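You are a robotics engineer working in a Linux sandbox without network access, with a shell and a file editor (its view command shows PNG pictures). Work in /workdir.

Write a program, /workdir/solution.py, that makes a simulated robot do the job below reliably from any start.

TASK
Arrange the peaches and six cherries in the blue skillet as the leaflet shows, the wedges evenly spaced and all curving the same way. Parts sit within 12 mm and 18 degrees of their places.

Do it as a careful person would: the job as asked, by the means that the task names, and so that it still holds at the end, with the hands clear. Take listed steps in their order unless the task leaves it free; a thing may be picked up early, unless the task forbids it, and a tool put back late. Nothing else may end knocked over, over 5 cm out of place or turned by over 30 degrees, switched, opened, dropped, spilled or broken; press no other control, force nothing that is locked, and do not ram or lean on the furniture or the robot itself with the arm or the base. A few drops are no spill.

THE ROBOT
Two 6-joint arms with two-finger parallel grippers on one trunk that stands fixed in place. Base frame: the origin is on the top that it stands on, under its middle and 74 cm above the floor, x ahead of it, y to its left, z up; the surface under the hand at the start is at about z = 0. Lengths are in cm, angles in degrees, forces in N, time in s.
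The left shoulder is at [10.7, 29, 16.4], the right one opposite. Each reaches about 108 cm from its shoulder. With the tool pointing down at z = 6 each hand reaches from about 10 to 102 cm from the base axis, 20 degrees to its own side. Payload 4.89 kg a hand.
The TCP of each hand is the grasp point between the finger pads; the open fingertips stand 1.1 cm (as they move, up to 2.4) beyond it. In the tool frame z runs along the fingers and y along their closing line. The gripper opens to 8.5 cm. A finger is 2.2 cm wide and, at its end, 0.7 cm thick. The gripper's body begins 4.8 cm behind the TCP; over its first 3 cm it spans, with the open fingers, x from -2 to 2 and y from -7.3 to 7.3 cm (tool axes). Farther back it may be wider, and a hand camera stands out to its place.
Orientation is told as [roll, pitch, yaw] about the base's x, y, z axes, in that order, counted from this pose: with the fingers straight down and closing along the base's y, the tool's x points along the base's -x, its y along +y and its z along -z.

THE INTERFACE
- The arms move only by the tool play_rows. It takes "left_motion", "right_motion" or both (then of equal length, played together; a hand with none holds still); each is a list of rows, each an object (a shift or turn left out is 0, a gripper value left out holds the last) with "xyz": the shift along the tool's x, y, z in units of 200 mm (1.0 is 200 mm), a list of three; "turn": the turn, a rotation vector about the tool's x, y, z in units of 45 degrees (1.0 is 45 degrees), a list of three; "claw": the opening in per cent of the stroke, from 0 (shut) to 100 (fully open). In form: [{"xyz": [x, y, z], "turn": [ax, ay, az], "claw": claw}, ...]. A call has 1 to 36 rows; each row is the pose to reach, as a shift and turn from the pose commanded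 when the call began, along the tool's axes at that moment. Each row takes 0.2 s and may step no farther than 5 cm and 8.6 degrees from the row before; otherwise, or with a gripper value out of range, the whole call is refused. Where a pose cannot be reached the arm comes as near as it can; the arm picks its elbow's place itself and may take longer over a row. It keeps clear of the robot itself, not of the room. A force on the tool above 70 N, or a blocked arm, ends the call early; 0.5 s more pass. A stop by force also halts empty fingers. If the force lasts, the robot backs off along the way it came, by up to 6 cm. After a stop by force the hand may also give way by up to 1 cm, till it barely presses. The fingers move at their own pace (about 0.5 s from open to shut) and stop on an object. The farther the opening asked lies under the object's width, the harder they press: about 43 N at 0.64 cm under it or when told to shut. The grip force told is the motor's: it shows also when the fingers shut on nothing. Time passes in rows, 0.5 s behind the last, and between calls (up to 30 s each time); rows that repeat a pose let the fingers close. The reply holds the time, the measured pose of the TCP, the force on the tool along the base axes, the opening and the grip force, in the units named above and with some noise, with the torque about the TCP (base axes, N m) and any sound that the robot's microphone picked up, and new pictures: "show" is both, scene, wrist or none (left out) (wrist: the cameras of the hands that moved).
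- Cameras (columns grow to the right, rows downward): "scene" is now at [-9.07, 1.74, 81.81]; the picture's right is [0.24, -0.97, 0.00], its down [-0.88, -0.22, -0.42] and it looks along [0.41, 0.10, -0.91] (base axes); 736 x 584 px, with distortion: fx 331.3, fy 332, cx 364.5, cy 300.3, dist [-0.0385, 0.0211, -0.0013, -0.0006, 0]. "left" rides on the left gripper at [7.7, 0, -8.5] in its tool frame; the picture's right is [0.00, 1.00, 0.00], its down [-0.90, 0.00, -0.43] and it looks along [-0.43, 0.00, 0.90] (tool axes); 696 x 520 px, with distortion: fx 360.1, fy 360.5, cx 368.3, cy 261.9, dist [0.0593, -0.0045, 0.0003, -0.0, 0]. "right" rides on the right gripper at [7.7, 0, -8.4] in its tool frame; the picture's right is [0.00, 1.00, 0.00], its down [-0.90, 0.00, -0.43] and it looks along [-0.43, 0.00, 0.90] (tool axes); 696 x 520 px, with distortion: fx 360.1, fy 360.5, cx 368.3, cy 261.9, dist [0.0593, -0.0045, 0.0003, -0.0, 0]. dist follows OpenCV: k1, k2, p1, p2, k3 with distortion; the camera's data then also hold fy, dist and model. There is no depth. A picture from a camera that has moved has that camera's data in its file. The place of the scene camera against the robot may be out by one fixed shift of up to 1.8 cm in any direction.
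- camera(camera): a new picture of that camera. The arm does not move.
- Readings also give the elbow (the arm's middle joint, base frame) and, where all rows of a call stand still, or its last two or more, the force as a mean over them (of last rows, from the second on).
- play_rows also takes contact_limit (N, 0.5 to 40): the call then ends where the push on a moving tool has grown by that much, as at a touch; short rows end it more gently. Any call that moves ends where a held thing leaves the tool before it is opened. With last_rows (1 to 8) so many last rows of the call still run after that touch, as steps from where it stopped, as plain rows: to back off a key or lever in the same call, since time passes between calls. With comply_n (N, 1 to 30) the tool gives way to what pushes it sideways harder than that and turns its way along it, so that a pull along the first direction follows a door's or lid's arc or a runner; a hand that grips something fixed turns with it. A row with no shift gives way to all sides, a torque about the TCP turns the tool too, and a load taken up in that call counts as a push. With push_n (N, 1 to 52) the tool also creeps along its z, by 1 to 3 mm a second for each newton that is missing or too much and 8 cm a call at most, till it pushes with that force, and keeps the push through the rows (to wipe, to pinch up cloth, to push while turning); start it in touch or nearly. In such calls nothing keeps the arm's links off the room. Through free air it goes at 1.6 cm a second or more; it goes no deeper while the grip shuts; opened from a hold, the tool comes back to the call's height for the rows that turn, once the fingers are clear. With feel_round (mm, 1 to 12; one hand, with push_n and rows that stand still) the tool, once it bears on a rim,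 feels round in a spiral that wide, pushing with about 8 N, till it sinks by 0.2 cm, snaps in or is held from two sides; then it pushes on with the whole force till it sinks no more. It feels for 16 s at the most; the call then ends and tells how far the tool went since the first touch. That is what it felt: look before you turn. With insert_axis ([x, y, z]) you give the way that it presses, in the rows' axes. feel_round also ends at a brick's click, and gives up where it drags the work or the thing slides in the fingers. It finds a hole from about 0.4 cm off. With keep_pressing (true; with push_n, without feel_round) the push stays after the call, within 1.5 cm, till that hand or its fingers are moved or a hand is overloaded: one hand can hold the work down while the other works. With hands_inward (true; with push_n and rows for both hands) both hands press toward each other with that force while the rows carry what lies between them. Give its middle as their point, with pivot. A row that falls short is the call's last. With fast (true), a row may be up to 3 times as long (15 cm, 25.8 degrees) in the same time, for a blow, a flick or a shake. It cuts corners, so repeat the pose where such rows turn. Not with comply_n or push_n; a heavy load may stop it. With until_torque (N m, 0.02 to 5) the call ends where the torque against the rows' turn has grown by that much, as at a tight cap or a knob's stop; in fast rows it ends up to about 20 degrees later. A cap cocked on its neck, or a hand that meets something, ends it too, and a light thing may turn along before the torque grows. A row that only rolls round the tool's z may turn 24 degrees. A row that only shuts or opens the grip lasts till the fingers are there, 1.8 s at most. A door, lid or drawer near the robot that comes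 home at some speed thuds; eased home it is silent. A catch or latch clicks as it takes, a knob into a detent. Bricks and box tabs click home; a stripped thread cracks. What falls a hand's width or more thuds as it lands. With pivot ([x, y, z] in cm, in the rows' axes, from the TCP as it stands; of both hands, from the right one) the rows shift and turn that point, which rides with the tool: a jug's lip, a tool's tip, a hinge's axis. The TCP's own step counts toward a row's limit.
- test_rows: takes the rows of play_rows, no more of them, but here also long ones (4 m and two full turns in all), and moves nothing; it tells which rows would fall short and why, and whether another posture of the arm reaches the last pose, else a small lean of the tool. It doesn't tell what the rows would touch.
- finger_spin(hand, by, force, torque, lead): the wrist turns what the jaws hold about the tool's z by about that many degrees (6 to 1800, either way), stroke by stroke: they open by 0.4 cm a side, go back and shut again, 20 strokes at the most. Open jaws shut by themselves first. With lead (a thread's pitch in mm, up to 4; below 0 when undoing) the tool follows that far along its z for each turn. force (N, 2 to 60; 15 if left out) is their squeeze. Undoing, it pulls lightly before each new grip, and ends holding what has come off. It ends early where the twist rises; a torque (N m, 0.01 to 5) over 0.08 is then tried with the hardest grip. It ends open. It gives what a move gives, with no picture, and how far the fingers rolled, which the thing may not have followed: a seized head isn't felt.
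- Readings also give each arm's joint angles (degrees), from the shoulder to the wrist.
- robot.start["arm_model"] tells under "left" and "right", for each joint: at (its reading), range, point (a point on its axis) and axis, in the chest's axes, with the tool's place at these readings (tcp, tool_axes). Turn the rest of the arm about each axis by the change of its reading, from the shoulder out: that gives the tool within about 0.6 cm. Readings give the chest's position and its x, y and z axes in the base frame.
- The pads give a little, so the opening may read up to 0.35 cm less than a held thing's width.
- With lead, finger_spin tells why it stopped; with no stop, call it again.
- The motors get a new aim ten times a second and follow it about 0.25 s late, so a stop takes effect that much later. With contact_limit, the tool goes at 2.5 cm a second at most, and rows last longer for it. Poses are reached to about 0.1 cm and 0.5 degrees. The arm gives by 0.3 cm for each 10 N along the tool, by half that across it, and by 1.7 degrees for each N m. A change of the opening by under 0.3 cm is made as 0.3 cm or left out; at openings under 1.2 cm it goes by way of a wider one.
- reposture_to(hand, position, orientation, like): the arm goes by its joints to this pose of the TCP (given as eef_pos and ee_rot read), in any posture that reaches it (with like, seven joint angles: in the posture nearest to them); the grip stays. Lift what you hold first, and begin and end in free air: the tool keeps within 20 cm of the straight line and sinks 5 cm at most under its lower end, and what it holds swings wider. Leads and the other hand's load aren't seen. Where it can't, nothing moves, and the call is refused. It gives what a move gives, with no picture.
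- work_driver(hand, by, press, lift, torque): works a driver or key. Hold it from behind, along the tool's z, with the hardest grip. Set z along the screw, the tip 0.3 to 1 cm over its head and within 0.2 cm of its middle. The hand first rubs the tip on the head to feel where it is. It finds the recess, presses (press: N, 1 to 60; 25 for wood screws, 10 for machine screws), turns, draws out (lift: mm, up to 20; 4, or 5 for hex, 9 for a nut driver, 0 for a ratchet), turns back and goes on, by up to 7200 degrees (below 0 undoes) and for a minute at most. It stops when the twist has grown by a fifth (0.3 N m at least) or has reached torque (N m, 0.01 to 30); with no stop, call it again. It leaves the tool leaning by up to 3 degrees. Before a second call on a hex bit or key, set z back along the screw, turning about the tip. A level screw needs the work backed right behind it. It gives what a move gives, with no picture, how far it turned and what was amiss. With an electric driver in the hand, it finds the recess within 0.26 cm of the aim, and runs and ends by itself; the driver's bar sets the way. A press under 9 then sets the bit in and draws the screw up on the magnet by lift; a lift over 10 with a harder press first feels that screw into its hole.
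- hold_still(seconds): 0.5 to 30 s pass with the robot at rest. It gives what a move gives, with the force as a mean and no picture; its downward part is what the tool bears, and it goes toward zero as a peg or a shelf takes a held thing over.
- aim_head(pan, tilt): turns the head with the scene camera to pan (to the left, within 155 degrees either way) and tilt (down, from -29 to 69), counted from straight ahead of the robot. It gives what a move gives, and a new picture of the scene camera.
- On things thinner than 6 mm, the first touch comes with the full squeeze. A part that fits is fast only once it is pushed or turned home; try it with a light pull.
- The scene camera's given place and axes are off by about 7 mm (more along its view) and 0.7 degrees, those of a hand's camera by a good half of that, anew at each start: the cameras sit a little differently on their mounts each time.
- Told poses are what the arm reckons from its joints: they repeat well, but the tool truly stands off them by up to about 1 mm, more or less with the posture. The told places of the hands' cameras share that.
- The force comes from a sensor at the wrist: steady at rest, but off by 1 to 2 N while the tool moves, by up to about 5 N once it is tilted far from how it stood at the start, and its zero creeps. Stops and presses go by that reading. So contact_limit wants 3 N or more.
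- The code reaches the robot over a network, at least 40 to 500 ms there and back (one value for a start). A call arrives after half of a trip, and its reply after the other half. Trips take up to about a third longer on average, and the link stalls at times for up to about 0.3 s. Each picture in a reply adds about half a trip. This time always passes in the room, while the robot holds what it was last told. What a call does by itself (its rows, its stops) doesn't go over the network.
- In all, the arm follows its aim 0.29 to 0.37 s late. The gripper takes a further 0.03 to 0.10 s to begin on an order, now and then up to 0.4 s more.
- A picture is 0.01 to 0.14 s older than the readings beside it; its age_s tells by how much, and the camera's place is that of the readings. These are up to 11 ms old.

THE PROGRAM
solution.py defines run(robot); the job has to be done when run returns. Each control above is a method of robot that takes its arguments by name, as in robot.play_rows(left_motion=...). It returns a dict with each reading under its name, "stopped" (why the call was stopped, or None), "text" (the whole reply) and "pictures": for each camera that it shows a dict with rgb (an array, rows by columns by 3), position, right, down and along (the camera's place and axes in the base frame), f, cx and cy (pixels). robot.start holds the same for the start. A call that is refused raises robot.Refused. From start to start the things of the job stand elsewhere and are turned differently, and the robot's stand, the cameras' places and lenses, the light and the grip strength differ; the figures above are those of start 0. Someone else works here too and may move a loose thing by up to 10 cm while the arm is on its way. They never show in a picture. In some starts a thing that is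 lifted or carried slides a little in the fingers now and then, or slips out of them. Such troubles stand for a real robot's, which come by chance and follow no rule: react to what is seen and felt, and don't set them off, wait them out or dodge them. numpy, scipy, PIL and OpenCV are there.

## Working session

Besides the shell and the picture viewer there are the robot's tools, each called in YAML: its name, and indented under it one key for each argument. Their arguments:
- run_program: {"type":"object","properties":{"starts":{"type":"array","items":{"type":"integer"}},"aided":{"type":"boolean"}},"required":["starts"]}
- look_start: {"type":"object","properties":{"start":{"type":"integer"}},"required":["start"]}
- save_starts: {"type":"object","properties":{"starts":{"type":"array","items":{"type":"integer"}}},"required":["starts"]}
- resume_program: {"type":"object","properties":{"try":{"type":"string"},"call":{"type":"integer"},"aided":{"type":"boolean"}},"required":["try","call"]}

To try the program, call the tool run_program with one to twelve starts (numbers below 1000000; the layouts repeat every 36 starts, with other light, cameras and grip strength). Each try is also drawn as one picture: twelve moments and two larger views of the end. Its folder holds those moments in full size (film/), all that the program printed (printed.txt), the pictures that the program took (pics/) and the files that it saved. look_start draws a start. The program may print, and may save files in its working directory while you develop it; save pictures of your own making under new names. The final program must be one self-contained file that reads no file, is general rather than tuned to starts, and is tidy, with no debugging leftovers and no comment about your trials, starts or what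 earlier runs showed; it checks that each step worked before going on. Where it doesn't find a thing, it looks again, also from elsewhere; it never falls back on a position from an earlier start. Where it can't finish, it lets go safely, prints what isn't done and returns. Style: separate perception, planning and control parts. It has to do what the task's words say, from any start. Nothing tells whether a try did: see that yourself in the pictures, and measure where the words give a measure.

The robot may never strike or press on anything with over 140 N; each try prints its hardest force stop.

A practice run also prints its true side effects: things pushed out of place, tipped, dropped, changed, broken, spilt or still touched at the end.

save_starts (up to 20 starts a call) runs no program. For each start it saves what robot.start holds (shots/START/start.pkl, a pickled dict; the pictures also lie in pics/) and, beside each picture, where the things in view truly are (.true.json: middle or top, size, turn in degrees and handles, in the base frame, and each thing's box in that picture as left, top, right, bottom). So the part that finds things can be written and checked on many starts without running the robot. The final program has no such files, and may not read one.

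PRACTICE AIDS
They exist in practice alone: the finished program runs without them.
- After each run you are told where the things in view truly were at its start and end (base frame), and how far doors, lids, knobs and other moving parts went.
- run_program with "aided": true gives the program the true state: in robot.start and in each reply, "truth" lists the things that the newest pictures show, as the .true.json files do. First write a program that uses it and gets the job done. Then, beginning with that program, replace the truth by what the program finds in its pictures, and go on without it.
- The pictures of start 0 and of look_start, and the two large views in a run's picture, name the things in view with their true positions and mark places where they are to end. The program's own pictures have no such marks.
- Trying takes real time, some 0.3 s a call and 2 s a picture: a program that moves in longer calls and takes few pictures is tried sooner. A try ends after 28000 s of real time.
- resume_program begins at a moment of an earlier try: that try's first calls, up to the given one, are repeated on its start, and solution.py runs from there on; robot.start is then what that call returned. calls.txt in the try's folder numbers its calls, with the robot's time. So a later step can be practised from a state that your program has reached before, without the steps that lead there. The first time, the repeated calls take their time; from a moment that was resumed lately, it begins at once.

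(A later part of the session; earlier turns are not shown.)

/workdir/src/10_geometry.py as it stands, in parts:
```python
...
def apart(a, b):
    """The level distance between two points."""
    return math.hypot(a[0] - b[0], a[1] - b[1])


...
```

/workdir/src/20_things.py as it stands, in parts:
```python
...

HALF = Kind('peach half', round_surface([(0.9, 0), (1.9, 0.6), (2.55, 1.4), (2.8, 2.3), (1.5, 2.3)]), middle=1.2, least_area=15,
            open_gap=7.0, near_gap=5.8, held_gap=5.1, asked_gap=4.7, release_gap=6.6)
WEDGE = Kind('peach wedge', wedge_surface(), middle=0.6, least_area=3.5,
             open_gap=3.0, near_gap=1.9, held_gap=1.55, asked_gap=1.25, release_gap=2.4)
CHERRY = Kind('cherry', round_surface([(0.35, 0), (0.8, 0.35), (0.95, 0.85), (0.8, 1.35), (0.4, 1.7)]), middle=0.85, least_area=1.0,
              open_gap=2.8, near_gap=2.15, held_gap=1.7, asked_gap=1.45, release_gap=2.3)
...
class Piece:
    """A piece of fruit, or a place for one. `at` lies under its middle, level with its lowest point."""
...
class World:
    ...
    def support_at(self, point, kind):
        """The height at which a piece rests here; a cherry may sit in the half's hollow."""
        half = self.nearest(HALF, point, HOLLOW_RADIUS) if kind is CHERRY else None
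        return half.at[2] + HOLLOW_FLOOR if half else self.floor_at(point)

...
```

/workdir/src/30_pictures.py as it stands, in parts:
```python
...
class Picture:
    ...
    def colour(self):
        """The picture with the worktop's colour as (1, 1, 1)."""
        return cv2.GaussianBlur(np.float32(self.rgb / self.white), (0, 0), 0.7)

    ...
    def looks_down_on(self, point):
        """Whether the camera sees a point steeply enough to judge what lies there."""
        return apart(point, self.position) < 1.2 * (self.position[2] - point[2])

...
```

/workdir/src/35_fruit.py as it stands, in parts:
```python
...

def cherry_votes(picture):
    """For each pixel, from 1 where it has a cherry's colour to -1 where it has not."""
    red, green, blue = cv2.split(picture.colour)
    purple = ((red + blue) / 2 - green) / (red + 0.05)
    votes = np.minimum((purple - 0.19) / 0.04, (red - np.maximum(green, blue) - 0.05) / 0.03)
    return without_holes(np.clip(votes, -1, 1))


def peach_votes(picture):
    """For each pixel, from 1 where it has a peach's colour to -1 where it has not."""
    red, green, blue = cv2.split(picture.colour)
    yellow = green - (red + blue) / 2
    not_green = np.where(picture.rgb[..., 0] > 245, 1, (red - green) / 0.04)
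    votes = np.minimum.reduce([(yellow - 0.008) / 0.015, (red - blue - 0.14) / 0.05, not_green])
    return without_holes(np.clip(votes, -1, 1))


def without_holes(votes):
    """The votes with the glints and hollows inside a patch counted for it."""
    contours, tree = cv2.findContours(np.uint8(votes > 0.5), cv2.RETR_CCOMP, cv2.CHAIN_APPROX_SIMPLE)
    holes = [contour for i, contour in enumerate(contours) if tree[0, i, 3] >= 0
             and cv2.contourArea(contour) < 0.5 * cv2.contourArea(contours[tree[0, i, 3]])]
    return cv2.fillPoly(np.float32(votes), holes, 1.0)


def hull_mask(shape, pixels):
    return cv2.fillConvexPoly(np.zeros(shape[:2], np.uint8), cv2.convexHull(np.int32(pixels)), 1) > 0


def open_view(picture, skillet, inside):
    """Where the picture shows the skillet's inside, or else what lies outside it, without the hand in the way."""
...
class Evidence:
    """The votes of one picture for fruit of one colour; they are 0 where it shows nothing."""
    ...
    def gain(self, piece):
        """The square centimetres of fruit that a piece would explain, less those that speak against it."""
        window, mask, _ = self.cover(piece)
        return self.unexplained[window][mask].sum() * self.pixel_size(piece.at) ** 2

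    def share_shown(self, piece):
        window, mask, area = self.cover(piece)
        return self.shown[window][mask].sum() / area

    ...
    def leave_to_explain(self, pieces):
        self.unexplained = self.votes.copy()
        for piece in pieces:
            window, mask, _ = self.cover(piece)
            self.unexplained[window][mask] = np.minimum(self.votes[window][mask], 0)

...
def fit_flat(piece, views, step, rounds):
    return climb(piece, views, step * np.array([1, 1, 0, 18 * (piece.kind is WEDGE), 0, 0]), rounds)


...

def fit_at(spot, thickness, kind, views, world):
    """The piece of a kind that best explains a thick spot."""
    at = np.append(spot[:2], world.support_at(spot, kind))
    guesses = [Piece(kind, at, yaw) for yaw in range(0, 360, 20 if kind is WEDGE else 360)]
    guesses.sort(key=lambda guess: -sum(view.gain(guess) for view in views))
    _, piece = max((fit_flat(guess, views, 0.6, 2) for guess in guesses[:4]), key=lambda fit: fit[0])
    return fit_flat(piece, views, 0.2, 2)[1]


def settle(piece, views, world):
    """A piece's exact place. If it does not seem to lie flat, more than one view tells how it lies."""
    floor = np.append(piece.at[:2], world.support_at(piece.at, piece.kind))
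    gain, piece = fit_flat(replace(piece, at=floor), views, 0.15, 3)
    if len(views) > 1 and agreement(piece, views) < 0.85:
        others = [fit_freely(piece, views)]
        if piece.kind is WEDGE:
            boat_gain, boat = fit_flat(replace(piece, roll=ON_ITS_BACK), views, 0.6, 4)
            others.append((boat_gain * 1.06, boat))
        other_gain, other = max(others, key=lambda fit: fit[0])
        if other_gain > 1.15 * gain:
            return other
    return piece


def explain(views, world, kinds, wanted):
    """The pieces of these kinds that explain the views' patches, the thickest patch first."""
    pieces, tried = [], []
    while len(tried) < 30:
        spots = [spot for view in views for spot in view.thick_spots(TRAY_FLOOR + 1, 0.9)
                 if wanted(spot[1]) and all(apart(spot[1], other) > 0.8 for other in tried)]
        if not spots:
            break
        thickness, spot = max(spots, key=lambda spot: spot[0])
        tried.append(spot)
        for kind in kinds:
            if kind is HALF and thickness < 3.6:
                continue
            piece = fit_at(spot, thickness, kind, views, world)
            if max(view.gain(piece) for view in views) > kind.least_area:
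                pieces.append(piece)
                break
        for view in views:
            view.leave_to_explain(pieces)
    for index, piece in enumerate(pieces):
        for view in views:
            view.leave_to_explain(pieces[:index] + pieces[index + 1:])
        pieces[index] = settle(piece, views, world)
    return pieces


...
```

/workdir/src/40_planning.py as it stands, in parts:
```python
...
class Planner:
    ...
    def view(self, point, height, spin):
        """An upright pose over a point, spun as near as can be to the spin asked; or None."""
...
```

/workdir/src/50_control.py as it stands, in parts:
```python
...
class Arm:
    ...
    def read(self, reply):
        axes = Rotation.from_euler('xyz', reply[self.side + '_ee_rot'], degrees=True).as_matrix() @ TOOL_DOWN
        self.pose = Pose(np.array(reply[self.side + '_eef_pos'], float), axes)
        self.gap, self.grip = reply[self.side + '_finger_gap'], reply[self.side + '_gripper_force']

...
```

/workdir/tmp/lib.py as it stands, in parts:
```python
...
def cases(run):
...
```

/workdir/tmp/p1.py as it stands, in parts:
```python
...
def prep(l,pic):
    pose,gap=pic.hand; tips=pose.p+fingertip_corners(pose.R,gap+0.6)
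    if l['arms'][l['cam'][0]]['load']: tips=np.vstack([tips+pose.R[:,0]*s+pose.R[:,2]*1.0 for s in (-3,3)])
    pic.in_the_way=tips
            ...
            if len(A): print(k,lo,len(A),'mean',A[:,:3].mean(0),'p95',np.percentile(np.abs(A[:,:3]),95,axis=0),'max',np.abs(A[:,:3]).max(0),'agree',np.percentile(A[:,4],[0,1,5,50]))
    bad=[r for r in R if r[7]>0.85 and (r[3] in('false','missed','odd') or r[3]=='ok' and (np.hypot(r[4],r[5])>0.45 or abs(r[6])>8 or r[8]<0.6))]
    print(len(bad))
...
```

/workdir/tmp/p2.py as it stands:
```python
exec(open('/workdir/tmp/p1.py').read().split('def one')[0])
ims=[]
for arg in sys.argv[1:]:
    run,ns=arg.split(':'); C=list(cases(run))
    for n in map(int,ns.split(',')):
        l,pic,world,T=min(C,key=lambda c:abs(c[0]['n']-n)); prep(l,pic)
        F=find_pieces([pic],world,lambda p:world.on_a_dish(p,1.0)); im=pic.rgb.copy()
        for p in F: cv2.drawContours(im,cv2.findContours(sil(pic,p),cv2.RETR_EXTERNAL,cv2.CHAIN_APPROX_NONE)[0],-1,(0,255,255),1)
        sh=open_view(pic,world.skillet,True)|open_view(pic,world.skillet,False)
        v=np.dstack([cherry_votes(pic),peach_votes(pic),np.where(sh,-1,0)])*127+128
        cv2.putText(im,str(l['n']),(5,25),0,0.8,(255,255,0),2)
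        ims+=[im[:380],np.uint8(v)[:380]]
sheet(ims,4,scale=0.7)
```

View /workdir/tmp/a.png

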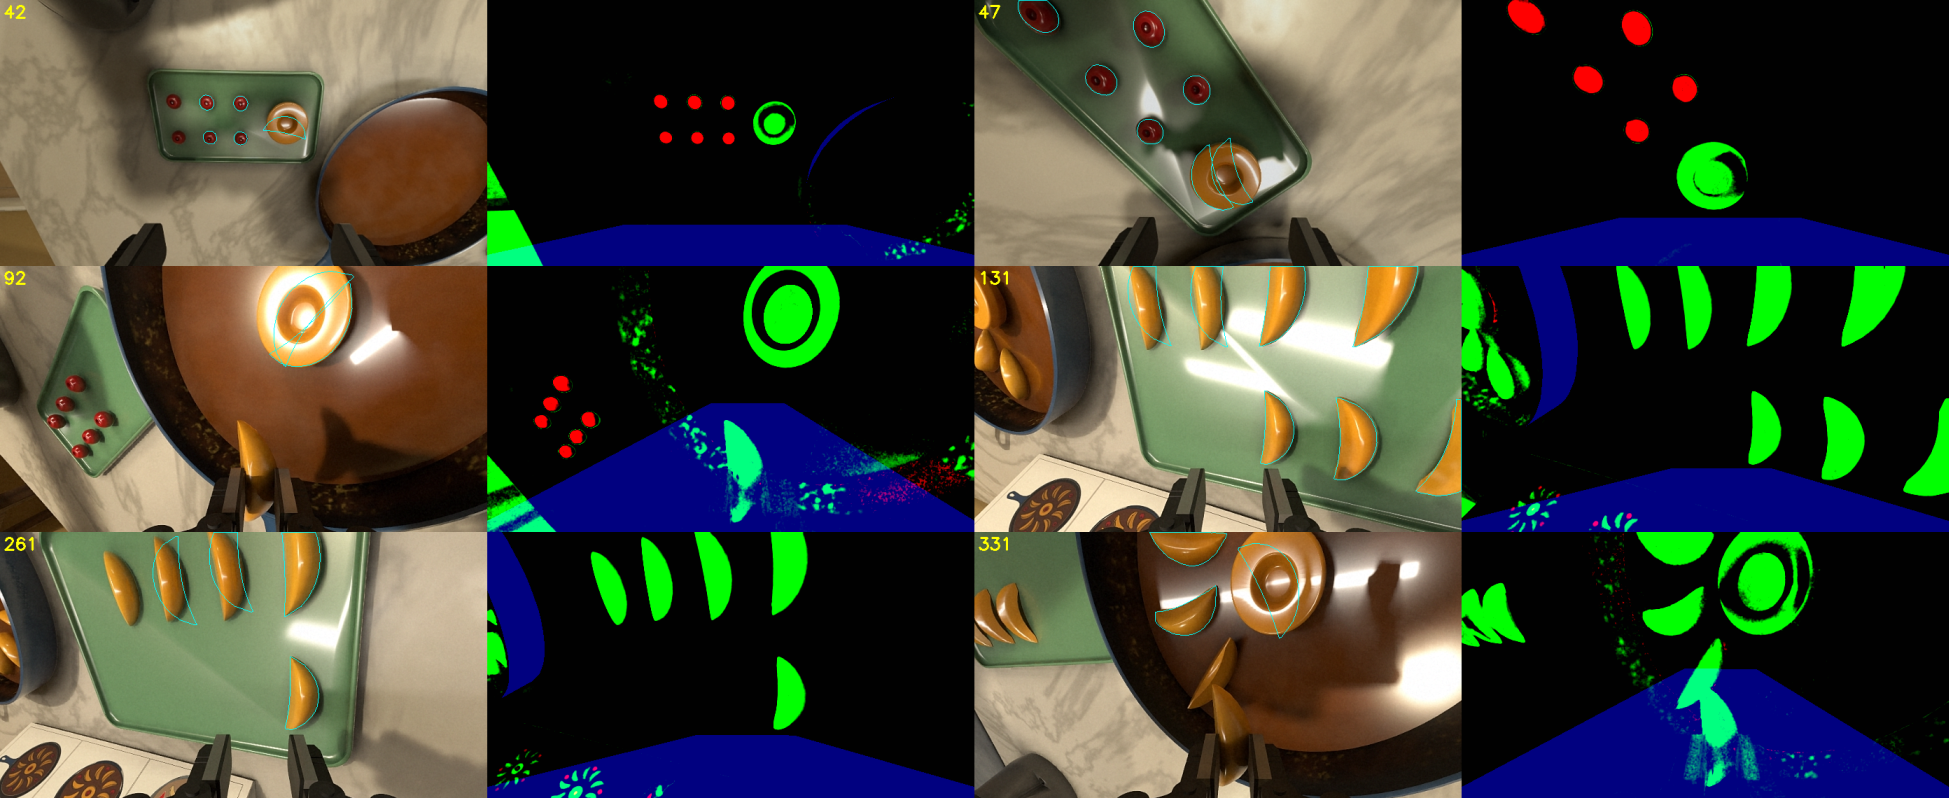

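```bash
cd /workdir && cat > tmp/ed.py <<'E'
def sub(path,a,b):
    path='/workdir/src/'+path if not path.startswith('/') else path
    s=open(path).read(); assert s.count(a)==1,(path,a,s.count(a)); open(path,'w').write(s.replace(a,b))
def between(path,a,b,new):
    path='/workdir/src/'+path if not path.startswith('/') else path
    s=open(path).read(); i=s.index(a); j=s.index(b,i) if b else len(s); open(path,'w').write(s[:i]+new+s[j:])
E
python3 - <<'E'
exec(open('/workdir/tmp/ed.py').read())
between('35_fruit.py','def cherry_votes','def hull_mask','''def cherry_votes(picture):
    """For each pixel, from 1 where it has a cherry's colour to -1 where it has not."""
    red, green, blue = cv2.split(picture.colour)
    purple = ((red + blue) / 2 - green) / (red + 0.05)
    votes = np.clip(np.minimum((purple - 0.17) / 0.04, (red - np.maximum(green, blue) - 0.03) / 0.03), -1, 1)
    return np.where(holes(votes), 1, votes)


def peach_votes(picture):
    """For each pixel, from 1 where it has a peach's colour to -1 where it has not.

    Peach is yellower than the caramel; under a sheen, it is still the richer of the two.
    """
    red, green, blue = cv2.split(picture.colour)
    not_green = np.where(picture.rgb[..., 0] > 245, 1, (red - green) / 0.04)
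    yellow = np.minimum.reduce([(green - (red + blue) / 2 - 0.008) / 0.015, (red - blue - 0.14) / 0.05, not_green])
    rich = np.minimum(green ** 2 - blue ** 2 - 0.27, red ** 2 - green ** 2 - 0.35) / 0.05
    votes = np.clip(np.maximum(yellow, rich), -1, 1)
    return np.where(holes(votes) & (red > 0.8), 1, votes)


def holes(votes):
    """The pixels that the patches of a colour enclose, such as glints."""
    outlines, _ = cv2.findContours(np.uint8(votes > 0.5), cv2.RETR_EXTERNAL, cv2.CHAIN_APPROX_SIMPLE)
    return cv2.fillPoly(np.zeros(votes.shape, np.uint8), outlines, 1) > 0


''')
between('35_fruit.py','def fit_at','def settle','''def fit_at(spot, kind, views, world):
    """The gain and the piece of a kind that best explains a thick spot."""
    at = np.append(spot[:2], world.support_at(spot, kind))
    fits = [fit_flat(Piece(kind, at, yaw), views, 0.8, 2) for yaw in range(0, 360, 45 if kind is WEDGE else 360)]
    fits = [fit_flat(piece, views, 0.2, 2) for _, piece in sorted(fits, key=lambda fit: -fit[0])[:3]]
    return max(fits, key=lambda fit: fit[0])


''')
sub('35_fruit.py','''            if kind is HALF and thickness < 3.6:
                continue
            piece = fit_at(spot, thickness, kind, views, world)
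''','''            _, piece = fit_at(spot, kind, views, world)
''')
sub('35_fruit.py','thickness, spot = max','_, spot = max')
sub('20_things.py','[(0.35, 0), (0.8, 0.35), (0.95, 0.85), (0.8, 1.35), (0.4, 1.7)]','[(0.35, 0), (0.72, 0.35), (0.87, 0.85), (0.72, 1.35), (0.35, 1.65)]')
sub('20_things.py','least_area=1.0','least_area=0.8')
E
sed -i "s/bad=\[r for r in R if r\[7\]>0.85 and (r\[3\] in('false','missed','odd') or/bad=[r for r in R if r[7]>0.9 and (r[3] in('false','missed') and not (r[0]=='032_start13' and r[1]>199 and r[2]=='peach wedge') or/; s/r\[8\]<0.6))/r[8]<0.5))/" tmp/p1.py; OMP_NUM_THREADS=1 python3 tmp/p1.py 032_start13 032_start15 032_start26
```

```text
time [0.45 0.69]
peach wedge 0.97 547 mean [ 0.07 -0.08 -0.2 ] p95 [0.33 0.2  2.36] max [0.53 0.4  9.12] agree [0.58 0.74 0.78 0.95]
peach wedge 0.85 64 mean [ 0.03 -0.06  1.01] p95 [0.21 0.25 4.58] max [ 0.66  0.49 15.8 ] agree [0.75 0.77 0.83 0.97]
peach wedge 0.6 101 mean [ 0.   -0.11  1.4 ] p95 [0.26 0.38 7.8 ] max [ 0.59  0.55 11.85] agree [0.55 0.79 0.86 0.93]
peach half 0.97 78 mean [ 0.03 -0.03  0.  ] p95 [0.13 0.16 0.  ] max [0.15 0.2  0.  ] agree [0.5  0.53 0.66 0.95]
peach half 0.85 23 mean [ 0.05 -0.05  0.  ] p95 [0.14 0.16 0.  ] max [0.16 0.18 0.  ] agree [0.45 0.46 0.5  0.95]
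peach half 0.6 2 mean [-0.11  0.08  0.  ] p95 [0.11 0.08 0.  ] max [0.11 0.08 0.  ] agree [0.88 0.88 0.88 0.9 ]
cherry 0.97 114 mean [0.02 0.01 0.  ] p95 [0.17 0.2  0.  ] max [0.67 0.54 0.  ] agree [0.38 0.44 0.61 0.85]
cherry 0.85 6 mean [0.09 0.01 0.  ] p95 [0.48 0.07 0.  ] max [0.49 0.07 0.  ] agree [0.92 0.92 0.92 0.97]
cherry 0.6 6 mean [-0.04  0.22  0.  ] p95 [0.39 0.41 0.  ] max [0.39 0.42 0.  ] agree [0.75 0.75 0.75 0.95]
34
start13 42 cherry missed [0. 0. 0. 1. 0.] [ 21.6 -35.7   0.5]
start13 224 cherry missed [0. 0. 0. 1. 0.] [ 21.6 -35.7   0.5]
start13 331 peach half ok [0.02 0.07 0.   0.94 0.45] [34.97 -3.02  0.9 ]
start13 338 peach half ok [0.05 0.07 0.   0.93 0.5 ] [34.97 -3.04  0.9 ]
start13 438 cherry missed [0. 0. 0. 1. 0.] [ 21.6 -35.7   0.5]
start13 476 cherry missed [0. 0. 0. 1. 0.] [ 21.6 -35.7   0.5]
start13 514 cherry missed [0. 0. 0. 1. 0.] [ 21.6 -35.7   0.5]
start13 543 peach wedge ok [ 0.51 -0.07 -1.2   1.    0.74] [ 31.42 -10.44   0.9 ]
start13 548 peach wedge ok [  0.66  -0.49 -15.8    0.94   0.75] [31.17 -1.13  0.9 ]
start13 555 peach wedge ok [ 0.47 -0.09 -1.2   1.    0.77] [ 31.43 -10.39   0.9 ]
start13 560 peach wedge ok [ 0.5  -0.06 -1.2   1.    0.73] [ 31.44 -10.44   0.9 ]
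start13 567 peach wedge ok [ 0.48 -0.1  -1.2   1.    0.74] [ 31.41 -10.4    0.9 ]
start13 572 peach wedge ok [ 0.48 -0.12 -1.2   1.    0.75] [ 31.39 -10.39   0.9 ]
start13 579 peach wedge ok [ 0.52 -0.06 -1.2   1.    0.73] [ 31.43 -10.46   0.9 ]
start13 584 peach wedge ok [ 0.53 -0.1  -2.55  1.    0.74] [ 31.39 -10.44   0.9 ]
start13 593 peach wedge ok [ 0.5   0.03 -1.88  0.91  0.92] [27.58 -6.98  0.9 ]
start13 593 peach wedge ok [-0.03 -0.39  9.    0.99  0.8 ] [31.11 -0.97  0.9 ]
start13 598 peach wedge ok [ 0.52 -0.05 -1.2   1.    0.77] [ 31.44 -10.45   0.9 ]
start13 607 peach wedge ok [-0.25 -0.4   9.12  1.    0.75] [30.87 -1.33  0.9 ]
start13 654 cherry missed [0. 0. 0. 1. 0.] [ 21.6 -35.7   0.5]
start15 47 peach half missed [0. 0. 0. 1. 0.] [ 18.3 -15.2   0.5]
start15 262 peach half missed [0.   0.   0.   0.99 0.  ] [35.   7.1  0.9]
start15 269 peach half missed [0.   0.   0.   0.99 0.  ] [35.   7.1  0.9]
start15 289 peach half missed [0.   0.   0.   0.98 0.  ] [35.   7.1  0.9]
start15 296 peach half missed [0.   0.   0.   0.99 0.  ] [35.   7.1  0.9]
start15 352 peach half ok [-0.08  0.05  0.    0.99  0.5 ] [35.02  7.19  0.9 ]
start15 386 cherry ok [ 0.67 -0.54  0.    1.    0.99] [35.44  7.84  0.9 ]
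start15 386 peach half missed [0.   0.   0.   0.97 0.  ] [35.   7.1  0.9]
start15 406 cherry ok [0.47 0.06 0.   0.92 0.99] [34.88  7.56  0.9 ]
start26 256 peach half missed [0.   0.   0.   0.99 0.  ] [34.9 -8.   0.9]
```

```bash
cd /workdir && python3 tmp/p2.py 032_start13:42,543 032_start15:47,262,352,386 032_start26:256,103
```

```text
(no output)
```

View /workdir/tmp/a.png

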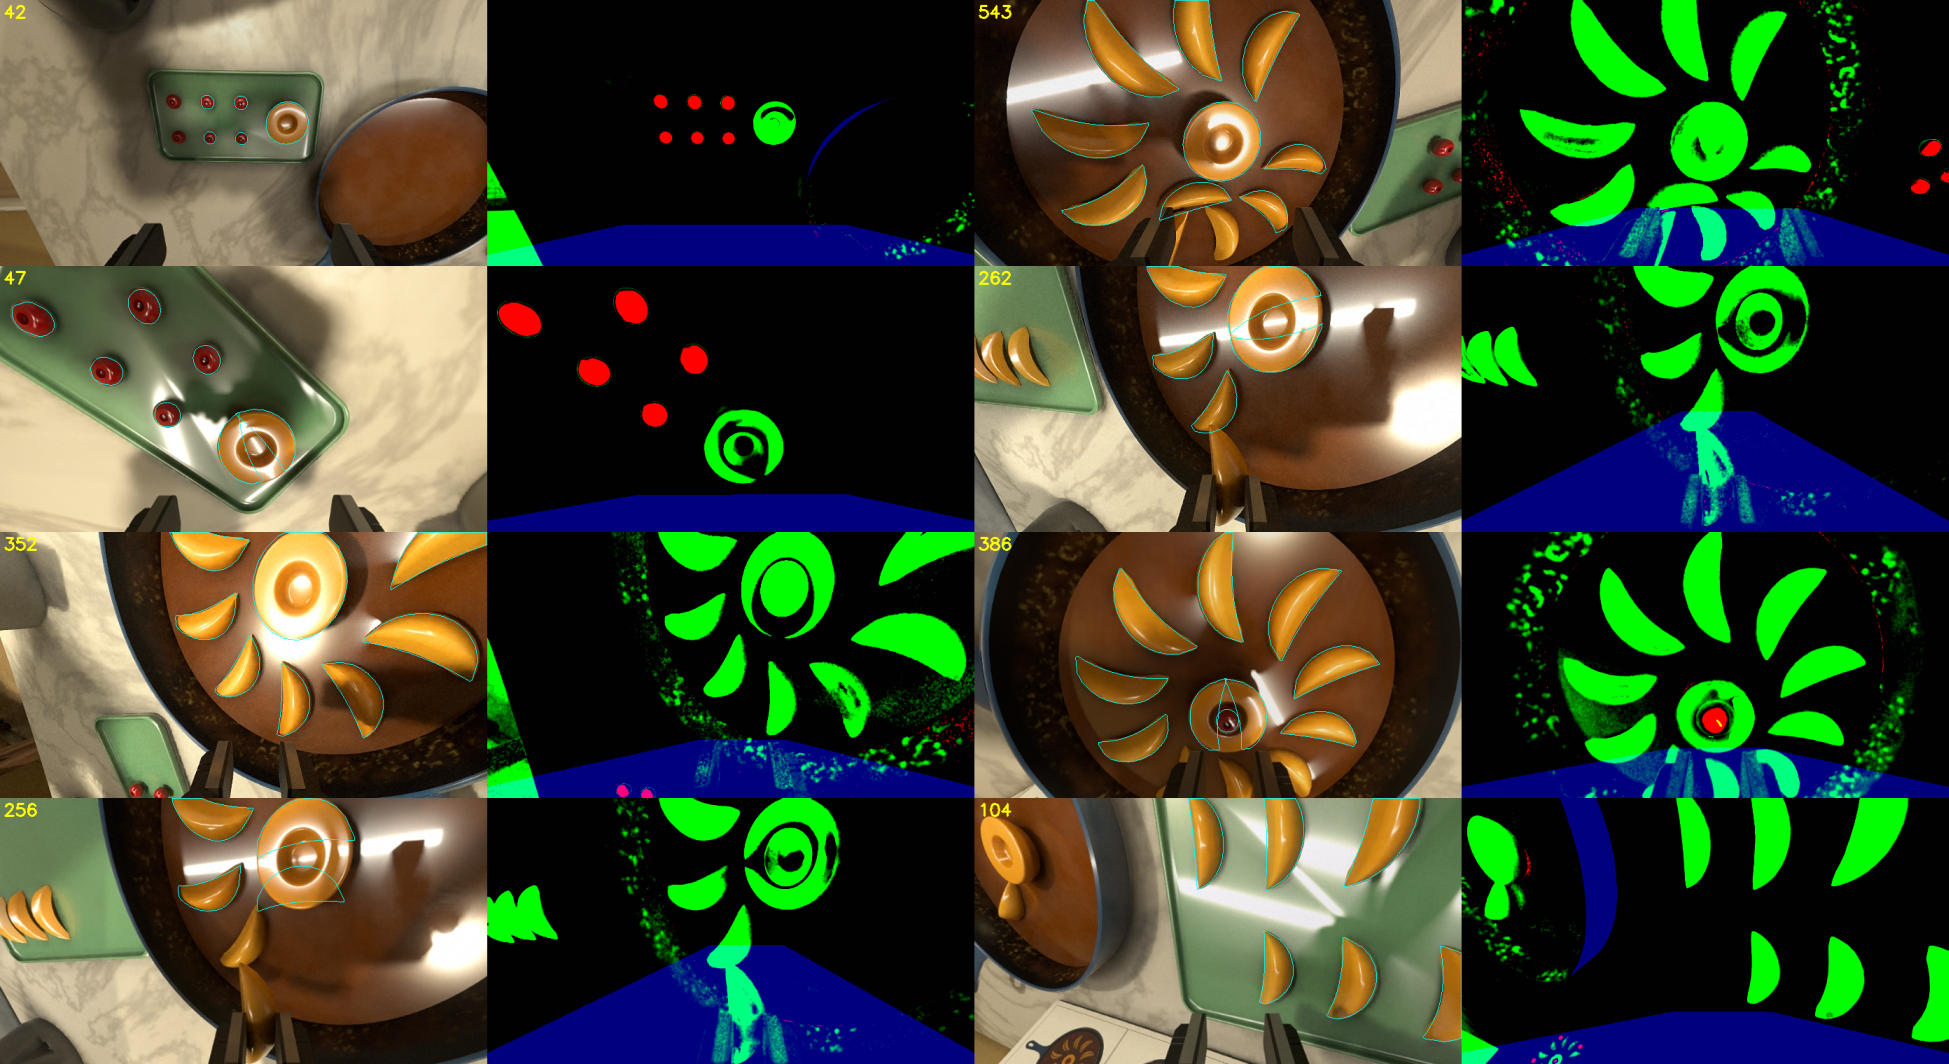

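```bash
cd /workdir && python3 - <<'E'
exec(open('/workdir/tmp/ed.py').read())
sub('35_fruit.py','''    votes = np.clip(np.minimum((purple - 0.17) / 0.04, (red - np.maximum(green, blue) - 0.03) / 0.03), -1, 1)
    return np.where(holes(votes), 1, votes)
''','''    votes = np.minimum((purple - 0.17) / 0.04, (red - np.maximum(green, blue) - 0.03) / 0.03)
    return with_glints(np.clip(votes, -1, 1), picture, widest=0.5)
''')
sub('35_fruit.py','(green - (red + blue) / 2 - 0.008)','(green - (red + blue) / 2 - 0.011)')
between('35_fruit.py','    votes = np.clip(np.maximum(yellow','def hull_mask','''    return with_glints(np.clip(np.maximum(yellow, rich), -1, 1), picture, widest=1.3)


def with_glints(votes, picture, widest):
    """The votes with bright gaps of up to this width, and the small holes in patches, counted for the colour."""
    scale = picture.lens[0, 0] / picture.position[2]
    size = 2 * round(widest * scale / 2) + 1
    patches = np.uint8(votes > 0.5)
    bridged = cv2.morphologyEx(patches, cv2.MORPH_CLOSE, cv2.getStructuringElement(cv2.MORPH_ELLIPSE, (size, size)))
    patches |= bridged & (picture.colour[..., 0] > 0.95) & (picture.colour[..., 0] > picture.colour[..., 1] - 0.2)
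    _, gaps, facts, _ = cv2.connectedComponentsWithStats(1 - patches, connectivity=4)
    small = facts[:, cv2.CC_STAT_AREA] < (3 * widest * scale) ** 2
    return np.where((patches > 0) | small[gaps], np.maximum(votes, 0.7), votes)


''')
between('35_fruit.py','        for kind in kinds:','        for view in views:\n            view.leave_to_explain(pieces)\n','''        fits = [fit_at(spot, kind, views, world) for kind in kinds]
        fits = [(gain, piece) for gain, piece in fits if max(view.gain(piece) for view in views) > piece.kind.least_area]
        if fits:
            pieces.append(max(fits, key=lambda fit: fit[0])[1])
''')
sub('20_things.py','least_area=15','least_area=13')
E
cat > tmp/p3.py <<'E'
exec(open('/workdir/tmp/p1.py').read().split('def one')[0])
D=[]
for run in ('032_start15','032_start26','032_start13'):
    for l,pic,world,T in list(cases(run))[::2]:
        if run[-2:]=='13' and l['n']>199: break
        prep(l,pic); pv=peach_votes(pic); V={i:Evidence(pic,pv,open_view(pic,world.skillet,i)) for i in (True,False)}
        for t in T:
            v=V[apart(t.at,world.skillet.centre)<13]
            if t.kind is WEDGE and pic.looks_down_on(t.at) and v.share_shown(t)>0.98: D.append((v,t))
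print(len(D))
def surf(L,R,off,inn,y0,ang,x0,a0):
    x = np.linspace(-L, L, 13)[:, None]
    outer = np.maximum(np.sqrt(np.maximum(R ** 2 - x ** 2,0)) - off,0.02)
    inner = np.minimum(outer, inn * (1 - (x / L) ** 2))
    radius = np.hstack([inner, (inner + outer) / 2, outer, outer, outer, outer, (inner + outer) / 2, inner])
    angle = np.radians(a0+np.array([0, 0, 0, 17, 33, 50, 50, 50])*(ang-a0)/50)
    return np.dstack([x + x0+ 0 * radius, radius * np.cos(angle) - y0, radius * np.sin(angle)])
def f(p):
    k=replace(WEDGE,surface=surf(*p)); return np.mean([v.gain(Piece(k,t.at,t.yaw)) for v,t in D])
p=np.array([3.1,3.2,0.62,0.6,1.18,50,0,0]); b=f(p); print(b); st=np.array([.08,.08,.08,.08,.08,2,.05,0])
M=[np.eye(8)[i]*st[i] for i in range(7)]+[np.array([0,.08,.08,0,0,0,0,0]),np.array([.08,.08,.08,0,0,0,0,0]),np.array([0,0,-.08,.08,.08,-1,0,0])]
for it in range(12):
    imp=False
    for m in M:
        for s in (1,-1):
            g=f(p+s*m)
            if g>b: b,p,imp=g,p+s*m,True
    if not imp: M=[m/2 for m in M]
print(b,p)
E
python3 tmp/p3.py; OMP_NUM_THREADS=1 python3 tmp/p1.py 032_start13 032_start15 032_start26 | grep -v "start13 5\|cherry missed"
```

```text
191
10.144650302364607
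10.600011590929471 [ 2.98  3.24  0.68  0.63  1.28 49.5   0.03  0.  ]
time [0.45 0.79]
peach wedge 0.97 545 mean [ 0.07 -0.08 -0.47] p95 [0.34 0.21 2.26] max [  0.57   0.49 151.85] agree [0.51 0.71 0.76 0.94]
peach wedge 0.85 64 mean [ 0.03 -0.06  0.84] p95 [0.21 0.22 4.1 ] max [ 0.66  0.5  15.8 ] agree [0.73 0.78 0.82 0.96]
peach wedge 0.6 101 mean [-0.   -0.12  1.56] p95 [0.27 0.43 8.93] max [ 0.58  0.62 12.15] agree [0.54 0.8  0.84 0.93]
peach half 0.97 80 mean [ 0.03 -0.03  0.  ] p95 [0.14 0.17 0.  ] max [0.16 0.19 0.  ] agree [0.37 0.59 0.68 0.91]
peach half 0.85 26 mean [ 0.03 -0.05  0.  ] p95 [0.15 0.18 0.  ] max [0.18 0.18 0.  ] agree [0.51 0.53 0.56 0.91]
peach half 0.6 3 mean [-0.1   0.02  0.  ] p95 [0.12 0.06 0.  ] max [0.12 0.06 0.  ] agree [0.81 0.81 0.82 0.9 ]
cherry 0.97 115 mean [0.01 0.01 0.  ] p95 [0.15 0.16 0.  ] max [0.18 0.25 0.  ] agree [0.35 0.42 0.58 0.83]
cherry 0.85 3 mean [-0.09 -0.02  0.  ] p95 [0.14 0.05 0.  ] max [0.14 0.05 0.  ] agree [0.9  0.9  0.91 0.94]
cherry 0.6 8 mean [-0.01  0.06  0.  ] p95 [0.23 0.12 0.  ] max [0.24 0.12 0.  ] agree [0.87 0.87 0.87 0.89]
29
start13 392 peach wedge ok [ 0.43 -0.14 -1.2   1.    0.81] [27.55 -6.79  0.9 ]
start13 392 peach wedge ok [ 0.4  -0.25 -3.    0.99  0.62] [ 31.31 -10.27   0.9 ]
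start13 607 peach wedge ok [ 0.46 -0.06 -1.2   1.    0.81] [ 31.46 -10.39   0.9 ]
start13 650 peach wedge ok [   0.53    0.49 -151.85    1.      0.81] [33.32  5.63  0.9 ]
start15 47 peach half missed [0. 0. 0. 1. 0.] [ 18.3 -15.2   0.5]
start15 262 peach half missed [0.   0.   0.   0.99 0.  ] [35.   7.1  0.9]
start15 269 peach half missed [0.   0.   0.   0.99 0.  ] [35.   7.1  0.9]
start15 289 peach half ok [-0.03  0.08  0.    0.97  0.37] [35.06  7.16  0.9 ]
start15 296 peach half missed [0.   0.   0.   0.99 0.  ] [35.   7.1  0.9]
start26 392 cherry ok [-0.07  0.06  0.    1.    0.41] [ 42.76 -44.99   0.5 ]
start26 473 cherry ok [-0.02 -0.04  0.    1.    0.35] [ 37.96 -44.72   0.5 ]
```

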